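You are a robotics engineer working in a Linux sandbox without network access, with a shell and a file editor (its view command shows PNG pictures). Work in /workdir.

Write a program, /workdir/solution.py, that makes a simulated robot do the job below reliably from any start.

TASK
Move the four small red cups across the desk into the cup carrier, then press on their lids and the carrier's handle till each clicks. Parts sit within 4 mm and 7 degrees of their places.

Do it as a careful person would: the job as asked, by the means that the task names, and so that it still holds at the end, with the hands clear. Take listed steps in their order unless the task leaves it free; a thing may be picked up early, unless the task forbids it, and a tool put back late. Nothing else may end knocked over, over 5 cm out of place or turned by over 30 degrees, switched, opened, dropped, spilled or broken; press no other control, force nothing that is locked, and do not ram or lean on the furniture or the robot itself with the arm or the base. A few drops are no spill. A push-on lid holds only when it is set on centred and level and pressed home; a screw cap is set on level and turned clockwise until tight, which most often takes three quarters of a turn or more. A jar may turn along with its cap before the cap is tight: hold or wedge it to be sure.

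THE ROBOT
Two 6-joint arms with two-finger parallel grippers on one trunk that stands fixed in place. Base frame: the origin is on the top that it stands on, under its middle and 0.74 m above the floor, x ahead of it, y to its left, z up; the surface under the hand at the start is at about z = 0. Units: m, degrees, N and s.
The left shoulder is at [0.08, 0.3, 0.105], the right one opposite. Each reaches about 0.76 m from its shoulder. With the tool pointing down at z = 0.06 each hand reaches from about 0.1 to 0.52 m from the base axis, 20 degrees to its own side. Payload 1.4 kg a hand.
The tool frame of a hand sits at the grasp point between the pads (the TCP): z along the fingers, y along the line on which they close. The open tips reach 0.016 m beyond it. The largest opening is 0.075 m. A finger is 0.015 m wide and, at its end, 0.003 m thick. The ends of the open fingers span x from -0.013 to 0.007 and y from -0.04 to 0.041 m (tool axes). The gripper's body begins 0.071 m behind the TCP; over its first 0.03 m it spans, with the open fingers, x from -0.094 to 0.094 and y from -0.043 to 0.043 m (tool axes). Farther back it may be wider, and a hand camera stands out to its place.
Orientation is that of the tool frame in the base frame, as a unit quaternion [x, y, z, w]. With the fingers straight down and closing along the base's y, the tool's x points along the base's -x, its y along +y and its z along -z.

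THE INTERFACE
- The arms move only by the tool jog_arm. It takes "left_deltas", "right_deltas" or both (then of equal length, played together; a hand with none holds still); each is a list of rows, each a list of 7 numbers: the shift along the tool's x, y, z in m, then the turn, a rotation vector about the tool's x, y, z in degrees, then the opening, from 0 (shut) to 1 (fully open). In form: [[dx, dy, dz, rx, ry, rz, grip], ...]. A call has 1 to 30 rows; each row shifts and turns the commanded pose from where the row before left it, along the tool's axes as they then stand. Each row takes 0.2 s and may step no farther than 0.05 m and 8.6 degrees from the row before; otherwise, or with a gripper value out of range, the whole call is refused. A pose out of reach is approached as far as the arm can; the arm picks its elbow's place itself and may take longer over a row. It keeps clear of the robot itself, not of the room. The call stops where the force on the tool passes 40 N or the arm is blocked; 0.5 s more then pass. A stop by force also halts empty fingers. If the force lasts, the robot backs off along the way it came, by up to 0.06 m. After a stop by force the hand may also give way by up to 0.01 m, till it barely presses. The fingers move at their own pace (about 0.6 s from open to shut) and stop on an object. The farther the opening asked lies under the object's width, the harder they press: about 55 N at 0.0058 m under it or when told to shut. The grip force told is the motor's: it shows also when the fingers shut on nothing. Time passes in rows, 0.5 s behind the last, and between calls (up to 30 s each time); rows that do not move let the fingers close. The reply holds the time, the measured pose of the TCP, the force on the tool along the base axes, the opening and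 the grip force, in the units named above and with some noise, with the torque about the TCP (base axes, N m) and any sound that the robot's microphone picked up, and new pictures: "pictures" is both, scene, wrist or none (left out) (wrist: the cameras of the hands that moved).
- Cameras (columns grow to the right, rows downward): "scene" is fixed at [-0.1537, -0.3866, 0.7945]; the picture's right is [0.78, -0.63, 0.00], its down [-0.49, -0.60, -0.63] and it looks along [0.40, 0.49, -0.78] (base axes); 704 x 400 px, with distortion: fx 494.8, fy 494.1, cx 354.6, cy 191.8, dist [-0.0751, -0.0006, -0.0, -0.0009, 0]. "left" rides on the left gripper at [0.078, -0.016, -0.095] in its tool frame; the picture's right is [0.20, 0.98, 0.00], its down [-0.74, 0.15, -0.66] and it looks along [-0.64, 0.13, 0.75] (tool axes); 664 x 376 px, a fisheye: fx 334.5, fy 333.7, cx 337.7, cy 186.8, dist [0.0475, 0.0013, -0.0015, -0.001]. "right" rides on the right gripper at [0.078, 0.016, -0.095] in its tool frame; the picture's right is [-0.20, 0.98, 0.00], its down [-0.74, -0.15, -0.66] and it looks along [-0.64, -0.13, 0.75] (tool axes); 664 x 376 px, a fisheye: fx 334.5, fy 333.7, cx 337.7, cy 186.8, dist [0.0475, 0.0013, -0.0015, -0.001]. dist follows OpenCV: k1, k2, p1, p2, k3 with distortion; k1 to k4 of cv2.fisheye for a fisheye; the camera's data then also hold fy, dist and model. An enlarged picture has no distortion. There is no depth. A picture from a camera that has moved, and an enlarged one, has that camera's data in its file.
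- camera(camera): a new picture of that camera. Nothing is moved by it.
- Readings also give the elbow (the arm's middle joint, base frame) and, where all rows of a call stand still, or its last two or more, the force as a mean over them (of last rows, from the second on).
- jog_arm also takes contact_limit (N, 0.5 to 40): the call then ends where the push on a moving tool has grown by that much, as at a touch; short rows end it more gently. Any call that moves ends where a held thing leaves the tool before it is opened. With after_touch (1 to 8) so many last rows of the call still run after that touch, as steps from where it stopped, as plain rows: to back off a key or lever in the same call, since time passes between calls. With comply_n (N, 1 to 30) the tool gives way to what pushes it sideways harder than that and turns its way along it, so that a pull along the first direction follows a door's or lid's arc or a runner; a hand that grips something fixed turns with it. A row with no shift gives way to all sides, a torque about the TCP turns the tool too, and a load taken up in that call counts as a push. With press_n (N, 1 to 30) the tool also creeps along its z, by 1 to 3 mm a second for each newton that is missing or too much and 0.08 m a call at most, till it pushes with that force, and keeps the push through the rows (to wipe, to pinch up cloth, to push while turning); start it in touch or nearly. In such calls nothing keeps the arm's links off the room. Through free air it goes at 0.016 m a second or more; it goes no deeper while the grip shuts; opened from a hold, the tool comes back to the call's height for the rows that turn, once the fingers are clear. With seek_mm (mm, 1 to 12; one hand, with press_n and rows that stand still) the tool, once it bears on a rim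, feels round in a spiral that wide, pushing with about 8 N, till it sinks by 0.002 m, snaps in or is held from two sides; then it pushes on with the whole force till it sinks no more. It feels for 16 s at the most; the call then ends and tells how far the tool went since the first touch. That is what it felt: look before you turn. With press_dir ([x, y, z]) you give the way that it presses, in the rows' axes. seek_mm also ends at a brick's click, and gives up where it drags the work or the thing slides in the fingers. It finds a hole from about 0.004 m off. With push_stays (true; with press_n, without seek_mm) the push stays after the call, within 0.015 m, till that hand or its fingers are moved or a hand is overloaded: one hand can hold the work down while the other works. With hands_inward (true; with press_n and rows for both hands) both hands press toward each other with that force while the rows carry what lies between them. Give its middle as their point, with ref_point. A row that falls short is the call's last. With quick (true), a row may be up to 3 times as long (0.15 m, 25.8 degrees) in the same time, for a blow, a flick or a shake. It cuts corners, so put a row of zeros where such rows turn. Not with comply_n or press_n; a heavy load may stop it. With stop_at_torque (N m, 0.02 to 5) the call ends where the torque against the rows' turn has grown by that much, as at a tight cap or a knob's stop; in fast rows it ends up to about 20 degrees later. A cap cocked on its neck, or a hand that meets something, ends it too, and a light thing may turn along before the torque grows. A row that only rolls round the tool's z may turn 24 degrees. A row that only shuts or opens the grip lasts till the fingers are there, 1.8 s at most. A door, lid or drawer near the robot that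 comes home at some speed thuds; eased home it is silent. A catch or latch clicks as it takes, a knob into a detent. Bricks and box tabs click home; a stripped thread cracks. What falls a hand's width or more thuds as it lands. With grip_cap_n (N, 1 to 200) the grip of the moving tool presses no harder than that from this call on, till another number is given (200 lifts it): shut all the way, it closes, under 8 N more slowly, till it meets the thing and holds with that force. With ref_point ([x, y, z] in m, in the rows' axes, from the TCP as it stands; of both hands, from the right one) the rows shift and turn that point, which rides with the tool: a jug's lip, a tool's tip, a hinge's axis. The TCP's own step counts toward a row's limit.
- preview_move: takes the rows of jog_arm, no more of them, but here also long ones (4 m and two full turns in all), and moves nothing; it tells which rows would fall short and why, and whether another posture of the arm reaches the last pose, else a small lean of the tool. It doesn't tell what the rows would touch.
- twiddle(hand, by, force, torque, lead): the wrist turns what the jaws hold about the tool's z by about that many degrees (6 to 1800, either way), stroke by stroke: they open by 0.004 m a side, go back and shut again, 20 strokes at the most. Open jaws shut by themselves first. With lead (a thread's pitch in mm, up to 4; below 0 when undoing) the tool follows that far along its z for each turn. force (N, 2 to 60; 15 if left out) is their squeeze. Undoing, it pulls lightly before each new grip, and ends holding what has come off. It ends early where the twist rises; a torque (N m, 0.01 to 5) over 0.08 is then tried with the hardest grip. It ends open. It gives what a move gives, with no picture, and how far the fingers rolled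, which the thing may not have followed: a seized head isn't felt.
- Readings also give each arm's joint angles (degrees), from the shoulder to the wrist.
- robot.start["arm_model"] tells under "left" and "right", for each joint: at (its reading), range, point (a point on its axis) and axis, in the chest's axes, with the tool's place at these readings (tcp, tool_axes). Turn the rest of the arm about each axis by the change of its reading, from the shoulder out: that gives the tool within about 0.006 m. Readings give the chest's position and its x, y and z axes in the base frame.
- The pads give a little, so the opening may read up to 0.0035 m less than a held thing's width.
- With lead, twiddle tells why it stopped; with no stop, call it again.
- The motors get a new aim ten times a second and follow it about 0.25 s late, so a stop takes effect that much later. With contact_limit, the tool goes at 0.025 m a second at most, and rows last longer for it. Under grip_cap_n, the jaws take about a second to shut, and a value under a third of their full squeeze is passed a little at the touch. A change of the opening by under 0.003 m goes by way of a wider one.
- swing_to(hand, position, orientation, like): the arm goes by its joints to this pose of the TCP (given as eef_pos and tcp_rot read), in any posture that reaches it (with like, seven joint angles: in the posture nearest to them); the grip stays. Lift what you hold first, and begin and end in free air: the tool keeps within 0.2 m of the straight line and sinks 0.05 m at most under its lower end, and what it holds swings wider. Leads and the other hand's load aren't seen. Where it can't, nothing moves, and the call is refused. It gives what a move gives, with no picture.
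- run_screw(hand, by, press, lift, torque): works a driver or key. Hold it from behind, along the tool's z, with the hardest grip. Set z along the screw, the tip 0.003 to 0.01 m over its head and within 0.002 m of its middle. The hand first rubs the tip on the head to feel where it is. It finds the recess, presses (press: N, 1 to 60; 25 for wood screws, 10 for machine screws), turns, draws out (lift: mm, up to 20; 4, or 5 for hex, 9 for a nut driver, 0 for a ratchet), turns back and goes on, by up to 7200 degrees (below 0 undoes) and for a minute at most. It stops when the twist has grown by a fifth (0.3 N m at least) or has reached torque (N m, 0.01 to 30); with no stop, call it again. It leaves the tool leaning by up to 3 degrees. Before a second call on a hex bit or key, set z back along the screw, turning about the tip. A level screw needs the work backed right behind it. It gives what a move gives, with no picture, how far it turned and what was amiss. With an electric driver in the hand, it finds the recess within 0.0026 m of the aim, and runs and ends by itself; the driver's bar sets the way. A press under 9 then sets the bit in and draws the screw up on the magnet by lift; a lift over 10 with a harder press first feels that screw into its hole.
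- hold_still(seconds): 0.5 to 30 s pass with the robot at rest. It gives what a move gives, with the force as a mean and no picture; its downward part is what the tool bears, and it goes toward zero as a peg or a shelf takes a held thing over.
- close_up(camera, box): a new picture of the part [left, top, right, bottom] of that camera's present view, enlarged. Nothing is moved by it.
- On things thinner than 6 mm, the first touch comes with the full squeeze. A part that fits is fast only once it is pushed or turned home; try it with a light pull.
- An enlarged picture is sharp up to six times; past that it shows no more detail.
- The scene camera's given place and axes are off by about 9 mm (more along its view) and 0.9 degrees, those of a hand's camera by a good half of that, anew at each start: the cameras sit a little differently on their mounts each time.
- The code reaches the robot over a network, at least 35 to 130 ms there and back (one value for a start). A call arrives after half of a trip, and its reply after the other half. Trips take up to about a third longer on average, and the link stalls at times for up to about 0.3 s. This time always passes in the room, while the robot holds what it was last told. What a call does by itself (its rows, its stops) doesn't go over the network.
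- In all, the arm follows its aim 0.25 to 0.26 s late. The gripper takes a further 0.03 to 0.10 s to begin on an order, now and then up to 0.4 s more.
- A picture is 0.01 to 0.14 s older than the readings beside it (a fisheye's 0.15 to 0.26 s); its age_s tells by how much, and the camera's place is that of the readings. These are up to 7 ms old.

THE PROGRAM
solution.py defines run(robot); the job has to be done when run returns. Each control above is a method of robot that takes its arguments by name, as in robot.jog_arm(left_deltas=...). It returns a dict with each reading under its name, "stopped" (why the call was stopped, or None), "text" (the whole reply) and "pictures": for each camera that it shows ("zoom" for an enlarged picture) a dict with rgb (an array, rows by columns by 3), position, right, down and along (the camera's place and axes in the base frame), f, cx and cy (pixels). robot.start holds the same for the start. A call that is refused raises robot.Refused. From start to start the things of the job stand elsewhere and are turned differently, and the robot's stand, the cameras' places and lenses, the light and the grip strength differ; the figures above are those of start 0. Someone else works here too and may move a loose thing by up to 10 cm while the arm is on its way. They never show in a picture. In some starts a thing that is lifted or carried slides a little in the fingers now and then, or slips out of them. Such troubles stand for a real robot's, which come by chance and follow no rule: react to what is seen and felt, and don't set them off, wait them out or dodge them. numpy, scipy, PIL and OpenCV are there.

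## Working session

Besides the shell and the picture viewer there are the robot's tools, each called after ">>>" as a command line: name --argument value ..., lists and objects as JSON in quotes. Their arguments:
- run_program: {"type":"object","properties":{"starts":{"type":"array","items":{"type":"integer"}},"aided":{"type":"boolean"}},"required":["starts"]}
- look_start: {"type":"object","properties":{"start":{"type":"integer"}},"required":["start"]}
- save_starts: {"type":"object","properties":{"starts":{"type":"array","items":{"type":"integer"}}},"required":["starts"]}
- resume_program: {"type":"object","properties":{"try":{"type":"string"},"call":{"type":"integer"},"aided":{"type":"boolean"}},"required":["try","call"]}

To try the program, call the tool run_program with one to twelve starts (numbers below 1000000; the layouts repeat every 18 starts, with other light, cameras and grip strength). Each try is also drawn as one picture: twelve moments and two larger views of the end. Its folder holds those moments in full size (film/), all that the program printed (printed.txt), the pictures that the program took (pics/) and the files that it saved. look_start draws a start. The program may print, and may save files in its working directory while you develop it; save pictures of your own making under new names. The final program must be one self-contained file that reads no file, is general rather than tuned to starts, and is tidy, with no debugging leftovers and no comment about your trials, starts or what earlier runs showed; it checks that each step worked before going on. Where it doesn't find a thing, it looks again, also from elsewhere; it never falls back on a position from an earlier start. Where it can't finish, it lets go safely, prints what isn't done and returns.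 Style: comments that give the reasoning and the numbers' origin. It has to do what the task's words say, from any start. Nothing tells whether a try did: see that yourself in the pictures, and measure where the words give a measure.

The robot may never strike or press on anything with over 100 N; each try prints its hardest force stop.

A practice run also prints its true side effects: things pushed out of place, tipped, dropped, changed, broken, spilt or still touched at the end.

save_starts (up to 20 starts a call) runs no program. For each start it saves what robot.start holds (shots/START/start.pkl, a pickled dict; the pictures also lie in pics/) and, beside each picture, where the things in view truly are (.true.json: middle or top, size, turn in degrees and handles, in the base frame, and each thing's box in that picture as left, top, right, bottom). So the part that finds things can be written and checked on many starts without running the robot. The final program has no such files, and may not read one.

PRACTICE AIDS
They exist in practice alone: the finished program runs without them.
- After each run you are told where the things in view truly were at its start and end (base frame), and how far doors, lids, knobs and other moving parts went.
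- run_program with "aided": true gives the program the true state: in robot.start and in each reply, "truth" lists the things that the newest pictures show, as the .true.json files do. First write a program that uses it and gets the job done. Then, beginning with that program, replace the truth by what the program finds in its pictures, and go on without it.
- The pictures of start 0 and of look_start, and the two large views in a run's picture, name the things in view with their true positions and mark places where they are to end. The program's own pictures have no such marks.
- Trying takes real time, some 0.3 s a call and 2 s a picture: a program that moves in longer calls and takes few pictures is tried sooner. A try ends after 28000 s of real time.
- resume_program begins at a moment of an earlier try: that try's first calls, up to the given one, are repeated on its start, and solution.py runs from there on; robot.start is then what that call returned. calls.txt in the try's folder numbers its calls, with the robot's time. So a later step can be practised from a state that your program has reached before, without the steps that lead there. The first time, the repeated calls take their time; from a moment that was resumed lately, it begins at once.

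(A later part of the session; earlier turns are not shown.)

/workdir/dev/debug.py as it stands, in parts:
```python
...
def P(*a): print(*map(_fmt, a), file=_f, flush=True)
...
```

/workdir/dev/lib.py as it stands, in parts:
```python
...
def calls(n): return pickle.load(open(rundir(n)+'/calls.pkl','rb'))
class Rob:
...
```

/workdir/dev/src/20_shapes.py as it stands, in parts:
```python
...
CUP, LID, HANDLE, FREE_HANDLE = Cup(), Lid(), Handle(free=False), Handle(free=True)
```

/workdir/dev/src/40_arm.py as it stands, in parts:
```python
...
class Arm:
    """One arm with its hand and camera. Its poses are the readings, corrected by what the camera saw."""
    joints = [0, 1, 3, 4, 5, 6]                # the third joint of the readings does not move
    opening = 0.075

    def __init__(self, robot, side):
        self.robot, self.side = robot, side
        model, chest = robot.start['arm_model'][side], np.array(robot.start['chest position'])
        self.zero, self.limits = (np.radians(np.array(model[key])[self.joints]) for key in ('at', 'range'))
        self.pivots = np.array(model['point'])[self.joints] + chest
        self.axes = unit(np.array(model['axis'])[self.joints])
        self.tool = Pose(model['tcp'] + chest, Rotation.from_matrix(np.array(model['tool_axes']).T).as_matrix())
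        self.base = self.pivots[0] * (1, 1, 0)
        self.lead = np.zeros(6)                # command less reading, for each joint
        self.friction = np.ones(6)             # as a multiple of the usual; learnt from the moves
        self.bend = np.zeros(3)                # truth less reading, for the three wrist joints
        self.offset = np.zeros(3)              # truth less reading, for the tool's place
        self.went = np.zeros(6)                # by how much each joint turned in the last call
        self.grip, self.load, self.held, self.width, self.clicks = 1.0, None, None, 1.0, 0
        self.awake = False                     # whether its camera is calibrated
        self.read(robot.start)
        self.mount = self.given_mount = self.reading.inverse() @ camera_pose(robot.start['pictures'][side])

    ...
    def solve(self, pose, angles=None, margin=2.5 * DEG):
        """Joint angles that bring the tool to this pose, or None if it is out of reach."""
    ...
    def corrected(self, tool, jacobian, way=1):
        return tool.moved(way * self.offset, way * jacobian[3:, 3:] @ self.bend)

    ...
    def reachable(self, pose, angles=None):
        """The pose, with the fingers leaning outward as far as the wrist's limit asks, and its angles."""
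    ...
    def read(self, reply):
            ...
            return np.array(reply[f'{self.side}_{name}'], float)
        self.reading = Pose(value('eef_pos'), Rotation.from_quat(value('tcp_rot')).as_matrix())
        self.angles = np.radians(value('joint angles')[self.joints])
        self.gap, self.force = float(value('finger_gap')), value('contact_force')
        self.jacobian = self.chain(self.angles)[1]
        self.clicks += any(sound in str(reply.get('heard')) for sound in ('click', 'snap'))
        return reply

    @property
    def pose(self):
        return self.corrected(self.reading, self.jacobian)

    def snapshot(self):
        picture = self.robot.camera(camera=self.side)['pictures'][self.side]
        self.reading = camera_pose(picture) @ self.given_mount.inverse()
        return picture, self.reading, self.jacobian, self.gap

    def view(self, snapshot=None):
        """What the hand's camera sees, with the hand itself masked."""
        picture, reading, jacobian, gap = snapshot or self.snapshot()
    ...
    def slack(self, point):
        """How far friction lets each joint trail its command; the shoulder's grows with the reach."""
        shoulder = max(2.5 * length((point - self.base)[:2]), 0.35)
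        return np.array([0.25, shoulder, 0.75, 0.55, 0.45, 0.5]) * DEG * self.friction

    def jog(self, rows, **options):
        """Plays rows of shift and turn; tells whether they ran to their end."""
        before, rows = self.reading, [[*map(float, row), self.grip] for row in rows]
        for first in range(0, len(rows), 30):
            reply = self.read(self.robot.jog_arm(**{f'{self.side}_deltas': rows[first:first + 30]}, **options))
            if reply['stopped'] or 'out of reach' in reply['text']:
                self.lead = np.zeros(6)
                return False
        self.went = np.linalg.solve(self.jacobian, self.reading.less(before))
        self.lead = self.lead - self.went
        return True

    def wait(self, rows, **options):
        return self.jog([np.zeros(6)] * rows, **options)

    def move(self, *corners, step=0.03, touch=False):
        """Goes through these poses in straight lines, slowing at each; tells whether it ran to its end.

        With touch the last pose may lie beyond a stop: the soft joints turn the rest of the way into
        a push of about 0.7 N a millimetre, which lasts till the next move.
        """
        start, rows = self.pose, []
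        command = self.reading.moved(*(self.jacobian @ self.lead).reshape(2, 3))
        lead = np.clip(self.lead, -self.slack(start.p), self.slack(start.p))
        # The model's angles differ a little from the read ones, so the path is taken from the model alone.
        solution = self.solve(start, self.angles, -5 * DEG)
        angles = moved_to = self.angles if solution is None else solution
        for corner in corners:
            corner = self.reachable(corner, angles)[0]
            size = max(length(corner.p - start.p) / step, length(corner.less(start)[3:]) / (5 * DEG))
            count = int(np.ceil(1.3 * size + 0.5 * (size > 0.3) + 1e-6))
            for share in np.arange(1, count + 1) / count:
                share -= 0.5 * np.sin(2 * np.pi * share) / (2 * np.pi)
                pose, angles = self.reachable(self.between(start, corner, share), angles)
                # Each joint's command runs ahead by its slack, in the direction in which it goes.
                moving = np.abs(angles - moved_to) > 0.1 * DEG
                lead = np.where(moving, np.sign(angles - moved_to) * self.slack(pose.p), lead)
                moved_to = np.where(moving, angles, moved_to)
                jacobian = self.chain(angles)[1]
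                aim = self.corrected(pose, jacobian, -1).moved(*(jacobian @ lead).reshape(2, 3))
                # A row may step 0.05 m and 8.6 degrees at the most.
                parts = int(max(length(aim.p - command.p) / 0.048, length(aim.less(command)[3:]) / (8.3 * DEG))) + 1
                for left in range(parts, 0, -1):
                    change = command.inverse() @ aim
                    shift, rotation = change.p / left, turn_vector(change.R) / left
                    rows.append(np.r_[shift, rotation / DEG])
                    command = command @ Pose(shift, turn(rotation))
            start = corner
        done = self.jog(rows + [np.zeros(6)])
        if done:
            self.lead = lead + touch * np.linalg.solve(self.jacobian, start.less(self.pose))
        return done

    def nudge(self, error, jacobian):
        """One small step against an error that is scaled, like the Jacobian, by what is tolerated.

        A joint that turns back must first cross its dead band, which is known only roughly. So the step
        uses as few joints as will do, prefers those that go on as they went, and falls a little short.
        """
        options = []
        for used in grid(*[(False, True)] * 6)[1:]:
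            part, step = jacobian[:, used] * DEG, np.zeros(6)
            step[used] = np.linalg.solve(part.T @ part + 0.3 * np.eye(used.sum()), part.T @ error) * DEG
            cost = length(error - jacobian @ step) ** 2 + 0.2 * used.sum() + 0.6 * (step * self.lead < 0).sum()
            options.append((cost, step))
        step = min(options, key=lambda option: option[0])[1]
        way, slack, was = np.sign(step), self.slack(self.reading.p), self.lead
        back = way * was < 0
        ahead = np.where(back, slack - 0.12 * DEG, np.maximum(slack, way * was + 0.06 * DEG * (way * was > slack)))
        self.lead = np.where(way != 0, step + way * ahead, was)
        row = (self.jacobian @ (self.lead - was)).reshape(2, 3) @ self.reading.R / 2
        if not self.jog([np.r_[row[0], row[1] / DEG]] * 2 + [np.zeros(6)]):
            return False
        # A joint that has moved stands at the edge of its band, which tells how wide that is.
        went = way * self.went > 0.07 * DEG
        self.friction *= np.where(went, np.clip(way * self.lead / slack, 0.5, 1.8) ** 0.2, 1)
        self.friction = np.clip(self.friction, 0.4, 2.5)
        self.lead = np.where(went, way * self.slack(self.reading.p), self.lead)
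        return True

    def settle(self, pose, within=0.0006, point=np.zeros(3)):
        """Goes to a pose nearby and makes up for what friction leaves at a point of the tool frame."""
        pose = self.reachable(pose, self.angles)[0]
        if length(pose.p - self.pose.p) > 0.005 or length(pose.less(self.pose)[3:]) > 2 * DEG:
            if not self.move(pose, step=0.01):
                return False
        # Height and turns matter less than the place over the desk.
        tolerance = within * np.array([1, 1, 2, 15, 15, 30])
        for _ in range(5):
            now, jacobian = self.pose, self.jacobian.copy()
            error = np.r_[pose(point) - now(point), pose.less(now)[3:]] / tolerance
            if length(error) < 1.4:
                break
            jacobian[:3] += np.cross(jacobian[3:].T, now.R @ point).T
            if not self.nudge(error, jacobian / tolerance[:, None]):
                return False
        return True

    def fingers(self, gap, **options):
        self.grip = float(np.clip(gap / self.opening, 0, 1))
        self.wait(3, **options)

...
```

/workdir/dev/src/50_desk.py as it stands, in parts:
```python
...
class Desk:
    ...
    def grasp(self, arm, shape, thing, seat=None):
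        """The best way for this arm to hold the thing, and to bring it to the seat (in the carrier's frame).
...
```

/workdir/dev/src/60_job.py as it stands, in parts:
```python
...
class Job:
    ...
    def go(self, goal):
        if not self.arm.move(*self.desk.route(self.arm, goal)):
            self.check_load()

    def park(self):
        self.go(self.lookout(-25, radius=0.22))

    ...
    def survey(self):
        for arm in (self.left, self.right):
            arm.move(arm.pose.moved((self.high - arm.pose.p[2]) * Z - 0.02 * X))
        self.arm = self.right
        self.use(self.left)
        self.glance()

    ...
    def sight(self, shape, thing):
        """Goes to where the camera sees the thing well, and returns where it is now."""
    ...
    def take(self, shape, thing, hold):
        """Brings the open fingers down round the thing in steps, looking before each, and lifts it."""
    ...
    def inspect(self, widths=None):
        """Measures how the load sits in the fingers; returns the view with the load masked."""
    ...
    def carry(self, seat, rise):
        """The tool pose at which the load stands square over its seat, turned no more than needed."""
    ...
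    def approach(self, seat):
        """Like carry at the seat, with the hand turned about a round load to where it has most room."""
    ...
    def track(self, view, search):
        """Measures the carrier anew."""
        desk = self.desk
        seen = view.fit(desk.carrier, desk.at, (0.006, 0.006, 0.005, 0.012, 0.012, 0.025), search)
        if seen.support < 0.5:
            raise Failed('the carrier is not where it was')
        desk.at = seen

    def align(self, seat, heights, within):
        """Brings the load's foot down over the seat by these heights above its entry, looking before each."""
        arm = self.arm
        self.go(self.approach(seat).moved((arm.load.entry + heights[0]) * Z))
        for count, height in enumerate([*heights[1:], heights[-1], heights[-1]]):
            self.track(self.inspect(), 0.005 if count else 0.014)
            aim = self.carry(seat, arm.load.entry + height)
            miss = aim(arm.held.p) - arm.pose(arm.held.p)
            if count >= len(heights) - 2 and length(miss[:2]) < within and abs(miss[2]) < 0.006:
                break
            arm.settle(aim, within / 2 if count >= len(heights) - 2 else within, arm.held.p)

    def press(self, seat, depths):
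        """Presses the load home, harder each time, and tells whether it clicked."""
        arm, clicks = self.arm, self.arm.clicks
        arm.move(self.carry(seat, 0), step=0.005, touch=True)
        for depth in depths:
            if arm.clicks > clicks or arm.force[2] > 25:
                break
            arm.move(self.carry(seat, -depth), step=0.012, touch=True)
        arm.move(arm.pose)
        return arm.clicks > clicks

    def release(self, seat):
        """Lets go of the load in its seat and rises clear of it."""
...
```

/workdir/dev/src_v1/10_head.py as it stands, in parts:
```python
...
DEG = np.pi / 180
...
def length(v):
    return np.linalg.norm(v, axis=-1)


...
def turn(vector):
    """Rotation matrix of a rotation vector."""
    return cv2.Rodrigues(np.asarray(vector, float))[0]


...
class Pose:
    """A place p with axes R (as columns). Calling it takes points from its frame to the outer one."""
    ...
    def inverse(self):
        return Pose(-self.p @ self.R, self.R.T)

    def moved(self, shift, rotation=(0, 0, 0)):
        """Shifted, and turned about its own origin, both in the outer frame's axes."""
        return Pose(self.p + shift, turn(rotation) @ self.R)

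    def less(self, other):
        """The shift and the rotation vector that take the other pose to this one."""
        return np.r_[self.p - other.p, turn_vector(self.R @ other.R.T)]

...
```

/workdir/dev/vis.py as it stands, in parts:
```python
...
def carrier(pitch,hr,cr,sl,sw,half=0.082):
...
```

```bash
cd /workdir/dev; cat > ed.py <<'E'
def sub(f,a,b):
    f='/workdir/dev/src/'+{'A':'40_arm.py','S':'20_shapes.py','V':'30_vision.py','D':'50_desk.py','J':'60_job.py','H':'10_head.py'}[f]
    s=open(f).read(); assert s.count(a)==1,(f,a,s.count(a)); open(f,'w').write(s.replace(a,b))
def cut(f,a,b,new):
    """replace from the start of a up to the start of b"""
    f='/workdir/dev/src/'+{'A':'40_arm.py','S':'20_shapes.py','V':'30_vision.py','D':'50_desk.py','J':'60_job.py','H':'10_head.py'}[f]
    s=open(f).read(); assert s.count(a)==1,(f,a,s.count(a)); i=s.index(a); j=s.index(b,i+1); open(f,'w').write(s[:i]+new+s[j:])
E
python3 - <<'E'
from ed import *
sub('A',"    opening = 0.075\n","""    opening = 0.075
    # Half the gears' play, measured against the camera. Gravity takes it up in the joints that it loads.
    backlash = np.array([0.15, 0.03, 0.02, 0.03, 0.1, 0.06]) * DEG
""")
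sub('A',"        self.went = np.zeros(6) ","        self.play = np.zeros(6)                # link less motor, for each joint\n        self.went = np.zeros(6) ")
sub('A',"""    @property
    def pose(self):
        return self.corrected(self.reading, self.jacobian)
""","""    @property
    def pose(self):
        return self.corrected(self.reading.moved(*(self.jacobian @ self.play).reshape(2, 3)), self.jacobian)
""")
sub('A',"        return picture, self.reading, self.jacobian, self.gap\n","        return picture, self.reading.moved(*(self.jacobian @ self.play).reshape(2, 3)), self.jacobian, self.gap\n")
sub('A',"        self.lead = self.lead - self.went\n","        self.lead = self.lead - self.went\n        self.play = np.clip(self.play - self.went, -self.backlash, self.backlash)\n")
sub('A',"        start, rows = self.pose, []\n","        start, play, rows = self.pose, self.play, []\n")
sub('A',"""                moving = np.abs(angles - moved_to) > 0.1 * DEG
                lead = np.where(moving, np.sign(angles - moved_to) * self.slack(pose.p), lead)
""","""                moving, way = np.abs(angles - moved_to) > 0.1 * DEG, np.sign(angles - moved_to)
                lead = np.where(moving, way * self.slack(pose.p), lead)
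                play = np.where(moving, -way * self.backlash, play)
""")
sub('A',".moved(*(jacobian @ lead).reshape(2, 3))\n                # A row",".moved(*(jacobian @ (lead - play)).reshape(2, 3))\n                # A row")
sub('A',"        if done:\n            self.lead = lead +","        if done:\n            self.play = play if len(corners) > 1 else self.play\n            self.lead = lead +")
sub('A',"        self.lead = np.where(way != 0, step + way * ahead, was)\n","        self.lead = np.where(way != 0, step + self.play + way * (ahead + self.backlash), was)\n")
cut('A',"    def settle(","    def fingers(",'''    def settle(self, pose, within, point=np.zeros(3), height=0.0015):
        """Goes to a pose nearby and makes up for what friction leaves at a point of the tool frame."""
        pose = self.reachable(pose, self.angles)[0]
        if length(pose(point) - self.pose(point)) > 0.005 or length(pose.less(self.pose)[3:]) > 2.5 * DEG:
            if not self.move(pose, step=0.01):
                return False
        # Height and turns matter less than the place over the desk.
        tolerance = np.array([within, within, height, 1.2 * DEG, 1.2 * DEG, 1.8 * DEG])
        for _ in range(5):
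            now, jacobian = self.pose, self.jacobian.copy()
            error = np.r_[pose(point) - now(point), pose.less(now)[3:]] / tolerance
            if length(error) < 1.4:
                break
            jacobian[:3] += np.cross(jacobian[3:].T, now.R @ point).T
            if not self.nudge(error, jacobian / tolerance[:, None]):
                return False
        return True

''')
sub('A',"0.2 * used.sum() + 0.6 * (step * self.lead < 0).sum()","0.15 * used.sum() + self.reversal @ (step * self.lead < 0)")
sub('A',"    opening = 0.075\n","    opening = 0.075\n    reversal = np.array([0.5, 1.5, 1.0, 0.6, 0.4, 0.2])      # how much a joint's turning back is shunned\n")
cut('J',"    def align(","    def press(",'''    def align(self, seat, heights, within):
        """Brings the load's foot down over the seat by these heights above its entry, looking before each."""
        arm = self.arm
        self.go(self.approach(seat).moved((arm.load.entry + heights[0]) * Z))
        for count in range(1, len(heights) + 5):
            self.track(self.inspect(), 0.014 if count == 1 else 0.005)
            last = count >= len(heights) - 1
            aim = self.carry(seat, arm.load.entry + heights[min(count, len(heights) - 1)])
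            miss = aim(arm.held.p) - arm.pose(arm.held.p)
            if last and length(miss[:2]) < within and abs(miss[2]) < 0.007:
                break
            arm.settle(aim, 0.5 * within if last else within, arm.held.p, 0.0015 if last else 0.003)

''')
E
cat > x2.py <<'E'


def _exp(self):
    self.survey(); arm = self.left; seat = (self.desk.carrier.height - HANDLE.entry) * Z
    thing = self.sight(HANDLE, self.desk.loose[HANDLE][0])
    self.take(HANDLE, thing, self.desk.grasp(arm, HANDLE, thing, seat)[1])
    def rel(): return self.desk.at.inverse()(arm.pose(arm.held.p)) * 1e3 - (0, 0, 37)
    self.align(seat, (0.075, 0.03, 0.008, 0.004), 0.0012)
    for off in ((0, 5), (5, 0), (-5, 0), (0, -3.5), (-3.5, 0), (3, -2.5)):
        s = seat + np.r_[off, 0] / 1e3
        self.align(s, (0.008, 0.004), 0.0012); P('TEST', off, rel())
    arm.wait(10, press_n=10, press_dir=list(-arm.pose.R[2]), seek_mm=5)
    self.track(self.inspect(), 0.006); P('TEST seek', rel(), arm.clicks)
    arm.wait(8, press_n=1, press_dir=list(-arm.pose.R[2]))
    self.track(self.inspect(), 0.006); P('TEST relaxed', rel(), arm.clicks)
    if arm.clicks: self.release(seat); self.park()
Job.run = _exp
E
./build.sh dev/x2.py dev/debug.py
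```

```text
(no output)
```

>>> run_program --starts '[11]'

```text
start 11: the program ran to its end; ended at 232 s after 184 calls; force stops 0; side effects: cups handle is still touched; picture: runs/016_start11/film.png
truly, at the start (base frame, m): small red cup middle [0.491, 0.328, 0.048], turned -64.0 degrees; small red cup middle [0.438, 0.192, 0.048], turned -120.0 degrees; small red cup middle [0.339, 0.238, 0.048], turned 99.0 degrees; small red cup middle [0.241, 0.271, 0.048], turned 177.0 degrees; small black lid middle [0.492, -0.196, 0.018], turned 5.0 degrees; small black lid middle [0.379, -0.184, 0.018], turned -5.0 degrees; small black lid middle [0.275, -0.103, 0.018], turned -90.0 degrees; small black lid middle [0.187, -0.192, 0.013], turned -130.0 degrees; carrier handle middle [0.465, 0.045, 0.071], turned -90.0 degrees; display module middle [0.43, -0.305, 0.022], turned -90.0 degrees; driver module middle [0.36, -0.281, 0.024], turned -90.0 degrees; driver module middle [0.36, -0.334, 0.024], turned -90.0 degrees; encoder knob middle [0.43, -0.38, 0.028], turned -90.0 degrees; plug-in relay middle [0.29, -0.3, 0.033], turned -90.0 degrees; driver module middle [0.36, -0.387, 0.024], turned -90.0 degrees; plug-in relay middle [0.29, -0.375, 0.033], turned -90.0 degrees
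truly, at the end (base frame, m): small red cup middle [0.491, 0.328, 0.048], turned -64.0 degrees; small red cup middle [0.438, 0.192, 0.048], turned -120.0 degrees; small red cup middle [0.241, 0.271, 0.048], turned 177.0 degrees; small black lid middle [0.492, -0.196, 0.018], turned 5.0 degrees; small black lid middle [0.379, -0.184, 0.018], turned -5.0 degrees; small black lid middle [0.275, -0.103, 0.018], turned -90.0 degrees; small black lid middle [0.187, -0.192, 0.013], turned -130.0 degrees; carrier handle middle [0.331, 0.039, 0.105], turned -90.0 degrees; cup carrier middle [0.325, 0.044, 0.029], turned -90.0 degrees; cup practice board middle [0.36, 0.06, 0.015], turned -90.0 degrees; plug-in relay middle [0.29, -0.375, 0.033], turned -90.0 degrees; plug-in relay middle [0.29, -0.3, 0.033], turned -90.0 degrees; driver module middle [0.36, -0.387, 0.024], turned -90.0 degrees; driver module middle [0.36, -0.334, 0.024], turned -90.0 degrees; driver module middle [0.36, -0.281, 0.024], turned -90.0 degrees; encoder knob middle [0.43, -0.38, 0.028], turned -90.0 degrees
```

```bash
cd /workdir; sed -n '/TEST (-3.5/,$p' runs/016_*/log.txt | cut -c1-330; grep "TEST" runs/016_*/log.txt;  grep -c "nudge<" runs/016_*/log.txt
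```

```text
TEST (-3.5, 0) [-4.2,-0.3,5.7]
#150 181.4 l move<go n7 [327.7,44.7,133.5] F [5.6,-4.8,2.0] gap 6.3 53N  err [-0.8,-0.4,1.6] rot [0.2,-0.4,-0.3] 
   v151 inspect<align held1.000 [328.0,46.4,56.8] d [-0.0,-0.1,-0.1] tilt [0.1,0.1] yaw 91.1 sup 0.98/0.75 seen 0.50 sd [0.5,0.2,1.7]
   v151 track<align carrier [327.0,42.9,11.1] d [2.3,-1.3,0.6] tilt [-0.1,0.0] yaw 91.5 sup 1.00/0.78 seen 0.50 sd [0.1,0.3,0.3]
#152 182.9 l nudge<settle n3 [329.0,43.7,131.0] F [4.8,-5.4,2.6] gap 6.3 53N  e 2.5 4.0 went [0.1,-0.2,0.8,-0.9,0.1,-0.0]
#153 184.1 l nudge<settle n3 [330.7,44.5,128.6] F [4.5,-4.9,2.3] gap 6.3 53N  e 1.3 2.1 went [-0.3,0.1,0.5,-0.6,-0.2,-0.1]
#154 185.2 l nudge<settle n3 [330.5,44.7,127.7] F [5.1,-4.9,3.2] gap 6.3 53N  e 1.5 1.6 went [0.0,-0.1,0.3,-0.2,0.1,0.0]
#155 186.4 l nudge<settle n3 [329.7,43.8,128.1] F [4.7,-5.8,2.6] gap 6.3 54N  e 1.3 1.5 went [-0.0,0.0,-0.1,0.1,-0.5,-0.1]
   v156 inspect<align held1.000 [330.0,44.7,51.3] d [0.0,0.0,0.1] tilt [-0.7,-0.0] yaw 91.1 sup 0.94/0.70 seen 0.50 sd [0.5,0.2,1.7]
   v156 track<align carrier [325.4,44.5,11.2] d [-1.6,1.6,0.1] tilt [0.1,0.2] yaw 91.5 sup 0.97/0.68 seen 0.52 sd [0.1,0.3,0.3]
#157 187.8 l nudge<settle n3 [328.5,46.1,129.2] F [5.4,-5.8,2.4] gap 6.3 52N  e 5.8 5.9 went [-0.1,-0.8,0.7,-0.0,0.1,0.0]
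#158 189.0 l nudge<settle n3 [328.4,47.6,128.5] F [5.1,-6.2,3.2] gap 6.3 53N  e 1.1 1.4 went [-0.2,-0.1,0.3,-0.0,-0.0,-0.0]
#159 190.1 l nudge<settle n3 [327.9,46.4,128.7] F [4.5,-5.0,1.9] gap 6.3 53N  e 2.0 2.1 went [0.0,0.1,-0.1,0.0,-0.4,-0.0]
#160 191.3 l nudge<settle n3 [330.1,46.2,128.7] F [5.4,-5.1,2.5] gap 6.3 53N  e 1.4 1.7 went [-0.2,-0.0,0.1,-0.5,-0.1,-0.1]
#161 192.5 l nudge<settle n3 [329.0,47.3,129.2] F [6.5,-4.9,3.1] gap 6.3 53N  e 2.8 3.1 went [-0.0,-0.5,0.5,-0.1,-0.0,-0.0]
   v162 inspect<align held1.000 [329.4,47.0,52.4] d [-0.0,0.0,-0.0] tilt [-1.4,-0.0] yaw 91.4 sup 0.97/0.72 seen 0.50 sd [0.4,0.2,1.7]
   v162 track<align carrier [325.4,44.3,11.0] d [0.0,-0.2,-0.2] tilt [0.2,0.2] yaw 91.5 sup 0.97/0.68 seen 0.53 sd [0.1,0.3,0.2]
#163 194.0 l nudge<settle n3 [328.5,47.2,128.6] F [5.3,-4.5,1.8] gap 6.3 53N  e 2.4 2.8 went [0.1,-0.3,0.5,-0.1,0.1,0.1]
#164 195.2 l nudge<settle n3 [327.8,46.8,128.4] F [3.2,-3.8,0.8] gap 6.3 53N  e 1.3 1.8 went [-0.1,-0.0,0.1,-0.0,-0.5,-0.1]
#165 196.3 l nudge<settle n3 [328.3,47.2,128.3] F [2.4,-1.6,1.0] gap 6.3 53N  e 2.0 2.5 went [-0.0,0.1,-0.2,0.2,0.1,0.0]
#166 197.5 l nudge<settle n3 [329.9,48.5,128.2] F [4.2,-4.0,1.1] gap 6.3 53N  e 1.9 2.4 went [-0.0,-0.1,0.1,-0.2,0.7,0.0]
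#167 198.7 l nudge<settle n3 [328.8,45.8,128.0] F [6.7,-2.9,2.2] gap 6.3 53N  e 2.7 3.0 went [0.5,-0.1,0.2,-0.4,0.2,0.0]
   v168 inspect<align held1.000 [330.6,46.6,51.2] d [0.0,-0.0,0.1] tilt [-1.6,-0.4] yaw 91.3 sup 0.88/0.66 seen 0.50 sd [0.5,0.3,1.8]
   v168 track<align carrier [325.1,43.8,11.0] d [-0.4,-0.5,-0.1] tilt [0.1,0.3] yaw 91.4 sup 0.97/0.70 seen 0.54 sd [0.1,0.3,0.2]
#169 200.2 l nudge<settle n3 [326.9,44.5,129.2] F [7.7,-4.0,2.2] gap 6.3 53N  e 4.8 5.1 went [0.7,-0.5,0.3,-0.1,0.6,0.7]
#170 201.4 l nudge<settle n3 [324.3,46.5,127.6] F [7.3,-4.9,2.9] gap 6.3 53N  e 1.8 2.5 went [0.1,-0.3,0.7,0.1,0.1,-0.0]
#171 202.5 l nudge<settle n3 [325.4,46.6,127.8] F [3.3,-0.4,0.0] gap 6.3 53N  e 4.4 4.6 went [0.1,-0.2,0.2,-0.4,0.5,0.2]
#172 203.7 l nudge<settle n3 [327.1,43.7,128.3] F [6.7,-3.5,2.1] gap 6.3 53N  e 3.1 3.4 went [0.2,0.2,-0.2,-0.5,-0.0,-0.2]
#173 204.9 l nudge<settle n3 [327.2,43.6,128.3] F [7.0,-3.5,2.8] gap 6.3 53N  e 3.6 4.0 went [0.1,-0.1,0.1,-0.3,0.3,0.7]
   v174 inspect<align held1.000 [330.4,44.8,51.6] d [-0.1,0.1,0.0] tilt [-1.3,-1.4] yaw 92.1 sup 0.92/0.70 seen 0.50 sd [0.5,0.2,1.7]
   v174 track<align carrier [325.2,44.1,10.8] d [0.1,0.3,-0.1] tilt [0.0,0.2] yaw 91.5 sup 0.97/0.66 seen 0.52 sd [0.1,0.3,0.2]
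#175 206.3 l nudge<settle n3 [325.9,44.4,126.9] F [7.0,-4.2,2.9] gap 6.3 53N  e 5.9 6.1 went [0.2,-0.3,0.5,0.0,0.1,0.3]
#176 207.5 l nudge<settle n3 [322.9,47.5,126.3] F [0.5,0.4,-2.3] gap 6.3 53N  e 1.7 2.4 went [0.1,0.0,-0.0,1.0,0.3,0.2]
#177 208.7 l nudge<settle n3 [325.7,45.8,127.0] F [2.9,-0.6,-0.9] gap 6.3 52N  e 8.3 8.4 went [0.0,0.1,-0.2,-0.6,0.2,-0.1]
#178 209.8 l nudge<settle n3 [325.7,44.4,127.4] F [3.0,-0.5,-1.7] gap 6.3 53N  e 2.3 2.8 went [0.1,-0.0,-0.0,-0.2,-0.2,0.0]
#179 211.0 l nudge<settle n3 [325.4,44.0,127.6] F [3.0,-0.1,-1.7] gap 6.3 53N  e 0.5 1.6 went [0.1,0.0,-0.0,0.0,0.0,0.1]
   v180 inspect<align held1.000 [328.8,46.2,51.2] d [0.1,-0.0,0.0] tilt [-0.9,-1.4] yaw 92.4 sup 0.95/0.71 seen 0.50 sd [0.5,0.2,1.7]
   v180 track<align carrier [325.4,44.1,11.4] d [0.3,-0.1,0.5] tilt [0.1,0.2] yaw 91.6 sup 0.95/0.69 seen 0.50 sd [0.1,0.3,0.2]
TEST (3, -2.5) [2.1,-3.2,2.8]
#181 229.6 l  n10 [326.2,38.3,123.0] F [4.5,-1.8,9.5] gap 6.3 52N press_n=10 seek_mm=5  the left tool went since the first touch: [-0.0007, -0.0032, -0.0007]
   v182 inspect held1.000 [340.7,30.7,48.0] d [0.1,0.2,0.0] tilt [-7.6,-9.5] yaw 91.7 sup 0.97/0.68 seen 0.50 sd [0.5,0.2,1.7]
   v182 track carrier [324.2,42.8,9.2] d [-1.2,-1.2,-2.1] tilt [-0.0,0.7] yaw 91.4 sup 0.97/0.66 seen 0.50 sd [0.1,0.3,0.2]
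TEST seek [-12.5,-15.7,1.9] 0
#183 232.1 l  n8 [325.5,38.5,123.3] F [3.1,0.5,7.3] gap 6.3 53N press_n=1 
   v184 inspect held1.000 [340.1,30.8,48.3] d [0.0,0.0,0.1] tilt [-7.6,-9.5] yaw 91.6 sup 0.98/0.74 seen 0.50 sd [0.4,0.2,1.7]
   v184 track carrier [324.3,42.8,9.5] d [0.1,-0.0,0.2] tilt [-0.0,0.8] yaw 91.4 sup 0.96/0.66 seen 0.50 sd [0.1,0.3,0.2]
TEST relaxed [-12.4,-15.0,2.0] 0
left bend [-0.9,1.5,-0.3] offset [0.0,0.0,3.2] mount [80.1,-20.7,-92.2] clicks 0 fric [1.2,1.1,0.7,0.9,1.3,1.2]
right bend [0.0,0.0,0.0] offset [0.0,0.0,0.0] mount [77.4,16.1,-95.0] clicks 0 fric [1.0,1.0,1.0,1.0,1.0,1.0]
cpu 30 calls 184
TEST (0, 5) [0.3,5.0,4.2]
TEST (5, 0) [4.1,-0.7,3.5]
TEST (-5, 0) [-5.3,-0.9,1.5]
TEST (0, -3.5) [-0.8,-3.9,2.1]
TEST (-3.5, 0) [-4.2,-0.3,5.7]
TEST (3, -2.5) [2.1,-3.2,2.8]
TEST seek [-12.5,-15.7,1.9] 0
TEST relaxed [-12.4,-15.0,2.0] 0
107
```

```bash
cd /workdir/dev; cat > t14.py <<'E'
from lib import *
import sys
n=int(sys.argv[1]); lo,hi=int(sys.argv[2]),int(sys.argv[3]); side=sys.argv[4] if len(sys.argv)>4 else 'left'
r=Rob(n); A=Arm(r,side); st,C=calls(n); cmd=A.reading; qc0=qr0=None
f=lambda v:' '.join('%5.2f'%x for x in v)
for i,(name,k,rep) in enumerate(C,1):
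    if name=='jog_arm' and side+'_deltas' in k:
        for row in k[side+'_deltas']: cmd=cmd@Pose(row[:3],turn(np.array(row[3:6])*DEG))
        A.read(rep)
        if i<lo-3 or i>hi: continue
        qc=A.solve(cmd,A.angles,-5*DEG)/DEG; qr=A.solve(A.reading,A.angles,-5*DEG)/DEG
        tau=A.jacobian.T@np.r_[rep[side+'_contact_force'],rep[side+'_moment']]
        if qc0 is not None and i>=lo: print(i,'dc',f(qc-qc0),'| dr',f(qr-qr0),'| e',f(qc-qr),'| tau',f(-tau))
        qc0,qr0=qc,qr
print(A.angles/DEG)
E
python3 t14.py 16 140 180
```

```text
140 dc  0.00  0.00 -0.33 -0.00  0.43  0.00 | dr -0.04  0.04 -0.08  0.05 -0.01 -0.04 | e  0.34  0.58 -0.77  0.22  0.74 -0.20 | tau -0.58 -1.04 -2.43 -1.66  0.23 -0.30
141 dc  0.00 -0.00 -0.24 -0.00  0.21  0.00 | dr  0.02  0.05 -0.09  0.02  0.36  0.07 | e  0.33  0.53 -0.92  0.20  0.58 -0.26 | tau -0.25 -1.30 -2.74 -1.75  0.09 -0.28
142 dc  0.22  0.00 -0.19 -0.00  0.00 -0.00 | dr  0.16 -0.01 -0.50  0.01  0.12  0.06 | e  0.38  0.54 -0.60  0.18  0.46 -0.32 | tau -0.04 -1.09 -2.86 -2.04  0.02 -0.28
143 dc -0.01  0.29 -0.00  0.22 -0.01  1.64 | dr -0.02  0.02 -0.02  0.03 -0.06  0.56 | e  0.40  0.81 -0.58  0.37  0.52  0.76 | tau -0.19 -0.54 -1.58 -1.13  0.06 -0.06
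145 dc -0.00  0.27  0.01  0.32 -0.01  0.46 | dr  0.04  0.35  0.19  0.34  0.10  0.39 | e  0.35  0.73 -0.76  0.36  0.41  0.84 | tau  0.16 -1.09 -2.71 -1.87 -0.13 -0.15
146 dc -0.00  0.15 -0.56  0.00  0.01 -0.00 | dr -0.04  0.24 -0.41  0.30 -0.12 -0.04 | e  0.39  0.64 -0.91  0.06  0.54  0.87 | tau  0.11 -0.84 -2.77 -2.12 -0.12 -0.18
147 dc -0.00  0.17 -0.45  0.00  0.00 -0.00 | dr  0.03  0.05 -0.25 -0.09  0.04  0.40 | e  0.36  0.76 -1.12  0.15  0.51  0.47 | tau -0.08 -0.22 -1.23 -1.07  0.07 -0.09
148 dc  0.00 -0.00 -0.10 -0.00 -0.00 -1.24 | dr -0.01  0.06 -0.41  0.16 -0.04 -0.30 | e  0.37  0.69 -0.80 -0.01  0.54 -0.46 | tau  0.02 -1.34 -2.79 -1.83 -0.06 -0.29
149 dc -0.01  0.27 -0.01  0.49  0.01 -0.25 | dr  0.10 -0.04  0.06 -0.02  0.21 -0.17 | e  0.27  1.00 -0.87  0.50  0.34 -0.54 | tau -0.04 -1.02 -2.32 -1.55  0.05 -0.26
150 dc -2.10 -5.72  5.11 -3.39 -2.03 -0.96 | dr -1.51 -3.40  3.70 -2.12 -0.75 -1.07 | e -0.32 -1.32  0.54 -0.77 -0.94 -0.43 | tau  0.25  0.40  2.14  1.75 -0.11  0.14
152 dc -0.10  0.03  0.97 -1.18 -0.00  0.01 | dr -0.03 -0.00  0.61 -0.95 -0.04 -0.05 | e -0.39 -1.29  0.90 -0.99 -0.90 -0.37 | tau -0.12  0.62  2.26  1.70  0.08  0.10
153 dc -0.24  0.02  0.50 -0.56 -0.01  0.01 | dr -0.33  0.07  0.47 -0.58 -0.18 -0.14 | e -0.30 -1.35  0.93 -0.98 -0.73 -0.22 | tau -0.11  0.52  2.05  1.54  0.02  0.12
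154 dc  0.00  0.00  0.08  0.00 -0.25 -0.00 | dr  0.05 -0.08  0.31 -0.24  0.12  0.04 | e -0.35 -1.26  0.71 -0.74 -1.11 -0.26 | tau  0.04  0.85  2.43  1.70  0.02  0.15
155 dc -0.01 -0.40  0.07  0.00 -0.37 -0.00 | dr -0.03  0.02 -0.09  0.09 -0.48 -0.05 | e -0.33 -1.68  0.86 -0.83 -1.00 -0.21 | tau -0.27  0.65  2.34  1.76  0.13  0.11
157 dc -0.22 -0.78  0.84  0.01 -0.01 -0.01 | dr -0.22 -0.73  0.71 -0.17 -0.15 -0.01 | e -0.33 -1.73  0.99 -0.65 -0.85 -0.22 | tau -0.12  0.57  2.43  1.91  0.08  0.16
158 dc -0.15  0.00  0.08  0.00 -0.00 -0.00 | dr -0.17 -0.12  0.29 -0.03 -0.02 -0.03 | e -0.30 -1.61  0.78 -0.62 -0.84 -0.19 | tau -0.30  0.84  2.65  1.92  0.17  0.14
159 dc  0.00 -0.00  0.00 -0.40 -0.26  0.01 | dr  0.03  0.10 -0.15  0.05 -0.35 -0.00 | e -0.34 -1.71  0.92 -1.07 -0.75 -0.18 | tau -0.10  0.39  1.97  1.56  0.05  0.09
160 dc -0.19  0.00  0.00 -0.22 -0.01  0.00 | dr -0.23 -0.02  0.09 -0.49 -0.08 -0.06 | e -0.30 -1.68  0.84 -0.80 -0.68 -0.11 | tau  0.04  0.61  2.34  1.78 -0.01  0.18
161 dc -0.00 -0.26  0.39  0.00 -0.15 -0.00 | dr -0.03 -0.45  0.47 -0.13 -0.01 -0.01 | e -0.28 -1.49  0.76 -0.67 -0.81 -0.11 | tau  0.40  0.82  2.71  2.00 -0.09  0.19
163 dc  0.00  0.00  0.22  0.00 -0.21 -0.00 | dr  0.01 -0.07  0.23 -0.16 -0.11  0.02 | e -0.29 -1.42  0.74 -0.51 -0.92 -0.13 | tau  0.20  0.36  2.03  1.64 -0.08  0.15
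164 dc -0.00  0.00  0.00  0.00 -0.28  0.00 | dr -0.10 -0.03  0.12 -0.04 -0.50 -0.12 | e -0.19 -1.39  0.63 -0.47 -0.70 -0.01 | tau -0.10  0.12  1.32  1.16  0.03  0.04
165 dc  0.00  0.00  0.01 -0.40  1.75 -0.00 | dr -0.04  0.14 -0.18  0.16  0.13  0.01 | e -0.15 -1.53  0.82 -1.03  0.92 -0.02 | tau  0.26  0.19  0.86  0.63  0.02 -0.02
166 dc  0.00  0.00 -0.00 -0.19  0.33 -0.00 | dr -0.00 -0.07  0.06 -0.15  0.69  0.01 | e -0.15 -1.46  0.75 -1.08  0.56 -0.03 | tau -0.02  0.15  1.56  1.33  0.15  0.13
167 dc  1.23  0.02 -0.00 -0.00  0.33  0.01 | dr  0.51 -0.07  0.16 -0.41  0.17  0.04 | e  0.58 -1.38  0.59 -0.67  0.72 -0.07 | tau  0.91  0.54  2.19  1.69 -0.27  0.26
169 dc  0.54 -0.70  0.49  0.00  0.55  1.54 | dr  0.46 -0.31  0.12 -0.11  0.34  0.54 | e  0.66 -1.77  0.96 -0.55  0.93  0.93 | tau  0.81  0.53  2.57  2.09 -0.25  0.40
170 dc -0.00  0.00  0.20  0.00  0.10  0.00 | dr  0.05 -0.29  0.66  0.11  0.05 -0.03 | e  0.61 -1.48  0.50 -0.66  0.98  0.97 | tau  0.47  0.72  2.78  2.12 -0.09  0.36
171 dc -0.00  0.00 -0.00 -0.88  0.20 -0.02 | dr  0.08 -0.19  0.21 -0.44  0.48  0.24 | e  0.53 -1.28  0.29 -1.10  0.70  0.70 | tau  0.68 -0.14  0.57  0.59 -0.23  0.15
172 dc  0.26  0.01 -0.00 -0.29  0.01 -0.01 | dr  0.16  0.15 -0.22 -0.52 -0.04 -0.15 | e  0.63 -1.43  0.50 -0.87  0.75  0.85 | tau  0.71  0.46  2.22  1.75 -0.20  0.31
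173 dc -0.00  0.01  0.31  0.01  0.30  1.05 | dr  0.10 -0.11  0.15 -0.29  0.34  0.75 | e  0.53 -1.31  0.66 -0.57  0.71  1.15 | tau  0.77  0.73  2.51  1.86 -0.24  0.35
175 dc  0.00 -0.00  0.01  1.31 -0.02  0.02 | dr -0.01 -0.02  0.30  0.03 -0.06  0.28 | e  0.54 -1.30  0.38  0.71  0.76  0.89 | tau  0.61  0.91  2.80  2.12 -0.17  0.37
176 dc  0.01  0.02 -0.82  0.52  0.30 -0.00 | dr  0.08  0.01 -0.04  1.03  0.33  0.21 | e  0.47 -1.30 -0.40  0.20  0.72  0.69 | tau  0.14 -0.68 -0.51  0.07 -0.07  0.13
177 dc -0.00  0.00 -0.36 -1.57  0.02 -0.03 | dr  0.01  0.06 -0.16 -0.59  0.19 -0.08 | e  0.46 -1.35 -0.61 -0.78  0.55  0.74 | tau  0.55 -0.45  0.27  0.51 -0.23  0.12
178 dc -0.00 -0.01 -0.19 -0.02 -1.18  0.01 | dr  0.05 -0.01 -0.02 -0.21 -0.24  0.04 | e  0.41 -1.35 -0.77 -0.59 -0.40  0.70 | tau  0.56 -0.72  0.05  0.49 -0.30  0.18
179 dc  0.00 -0.00  0.00 -0.00 -0.07  0.00 | dr  0.08  0.00 -0.05  0.02  0.02  0.08 | e  0.33 -1.35 -0.72 -0.61 -0.49  0.62 | tau  0.67 -0.69  0.01  0.45 -0.38  0.19
[ 42.    4.4 102.6  46.4  73.9 -44.4]
```

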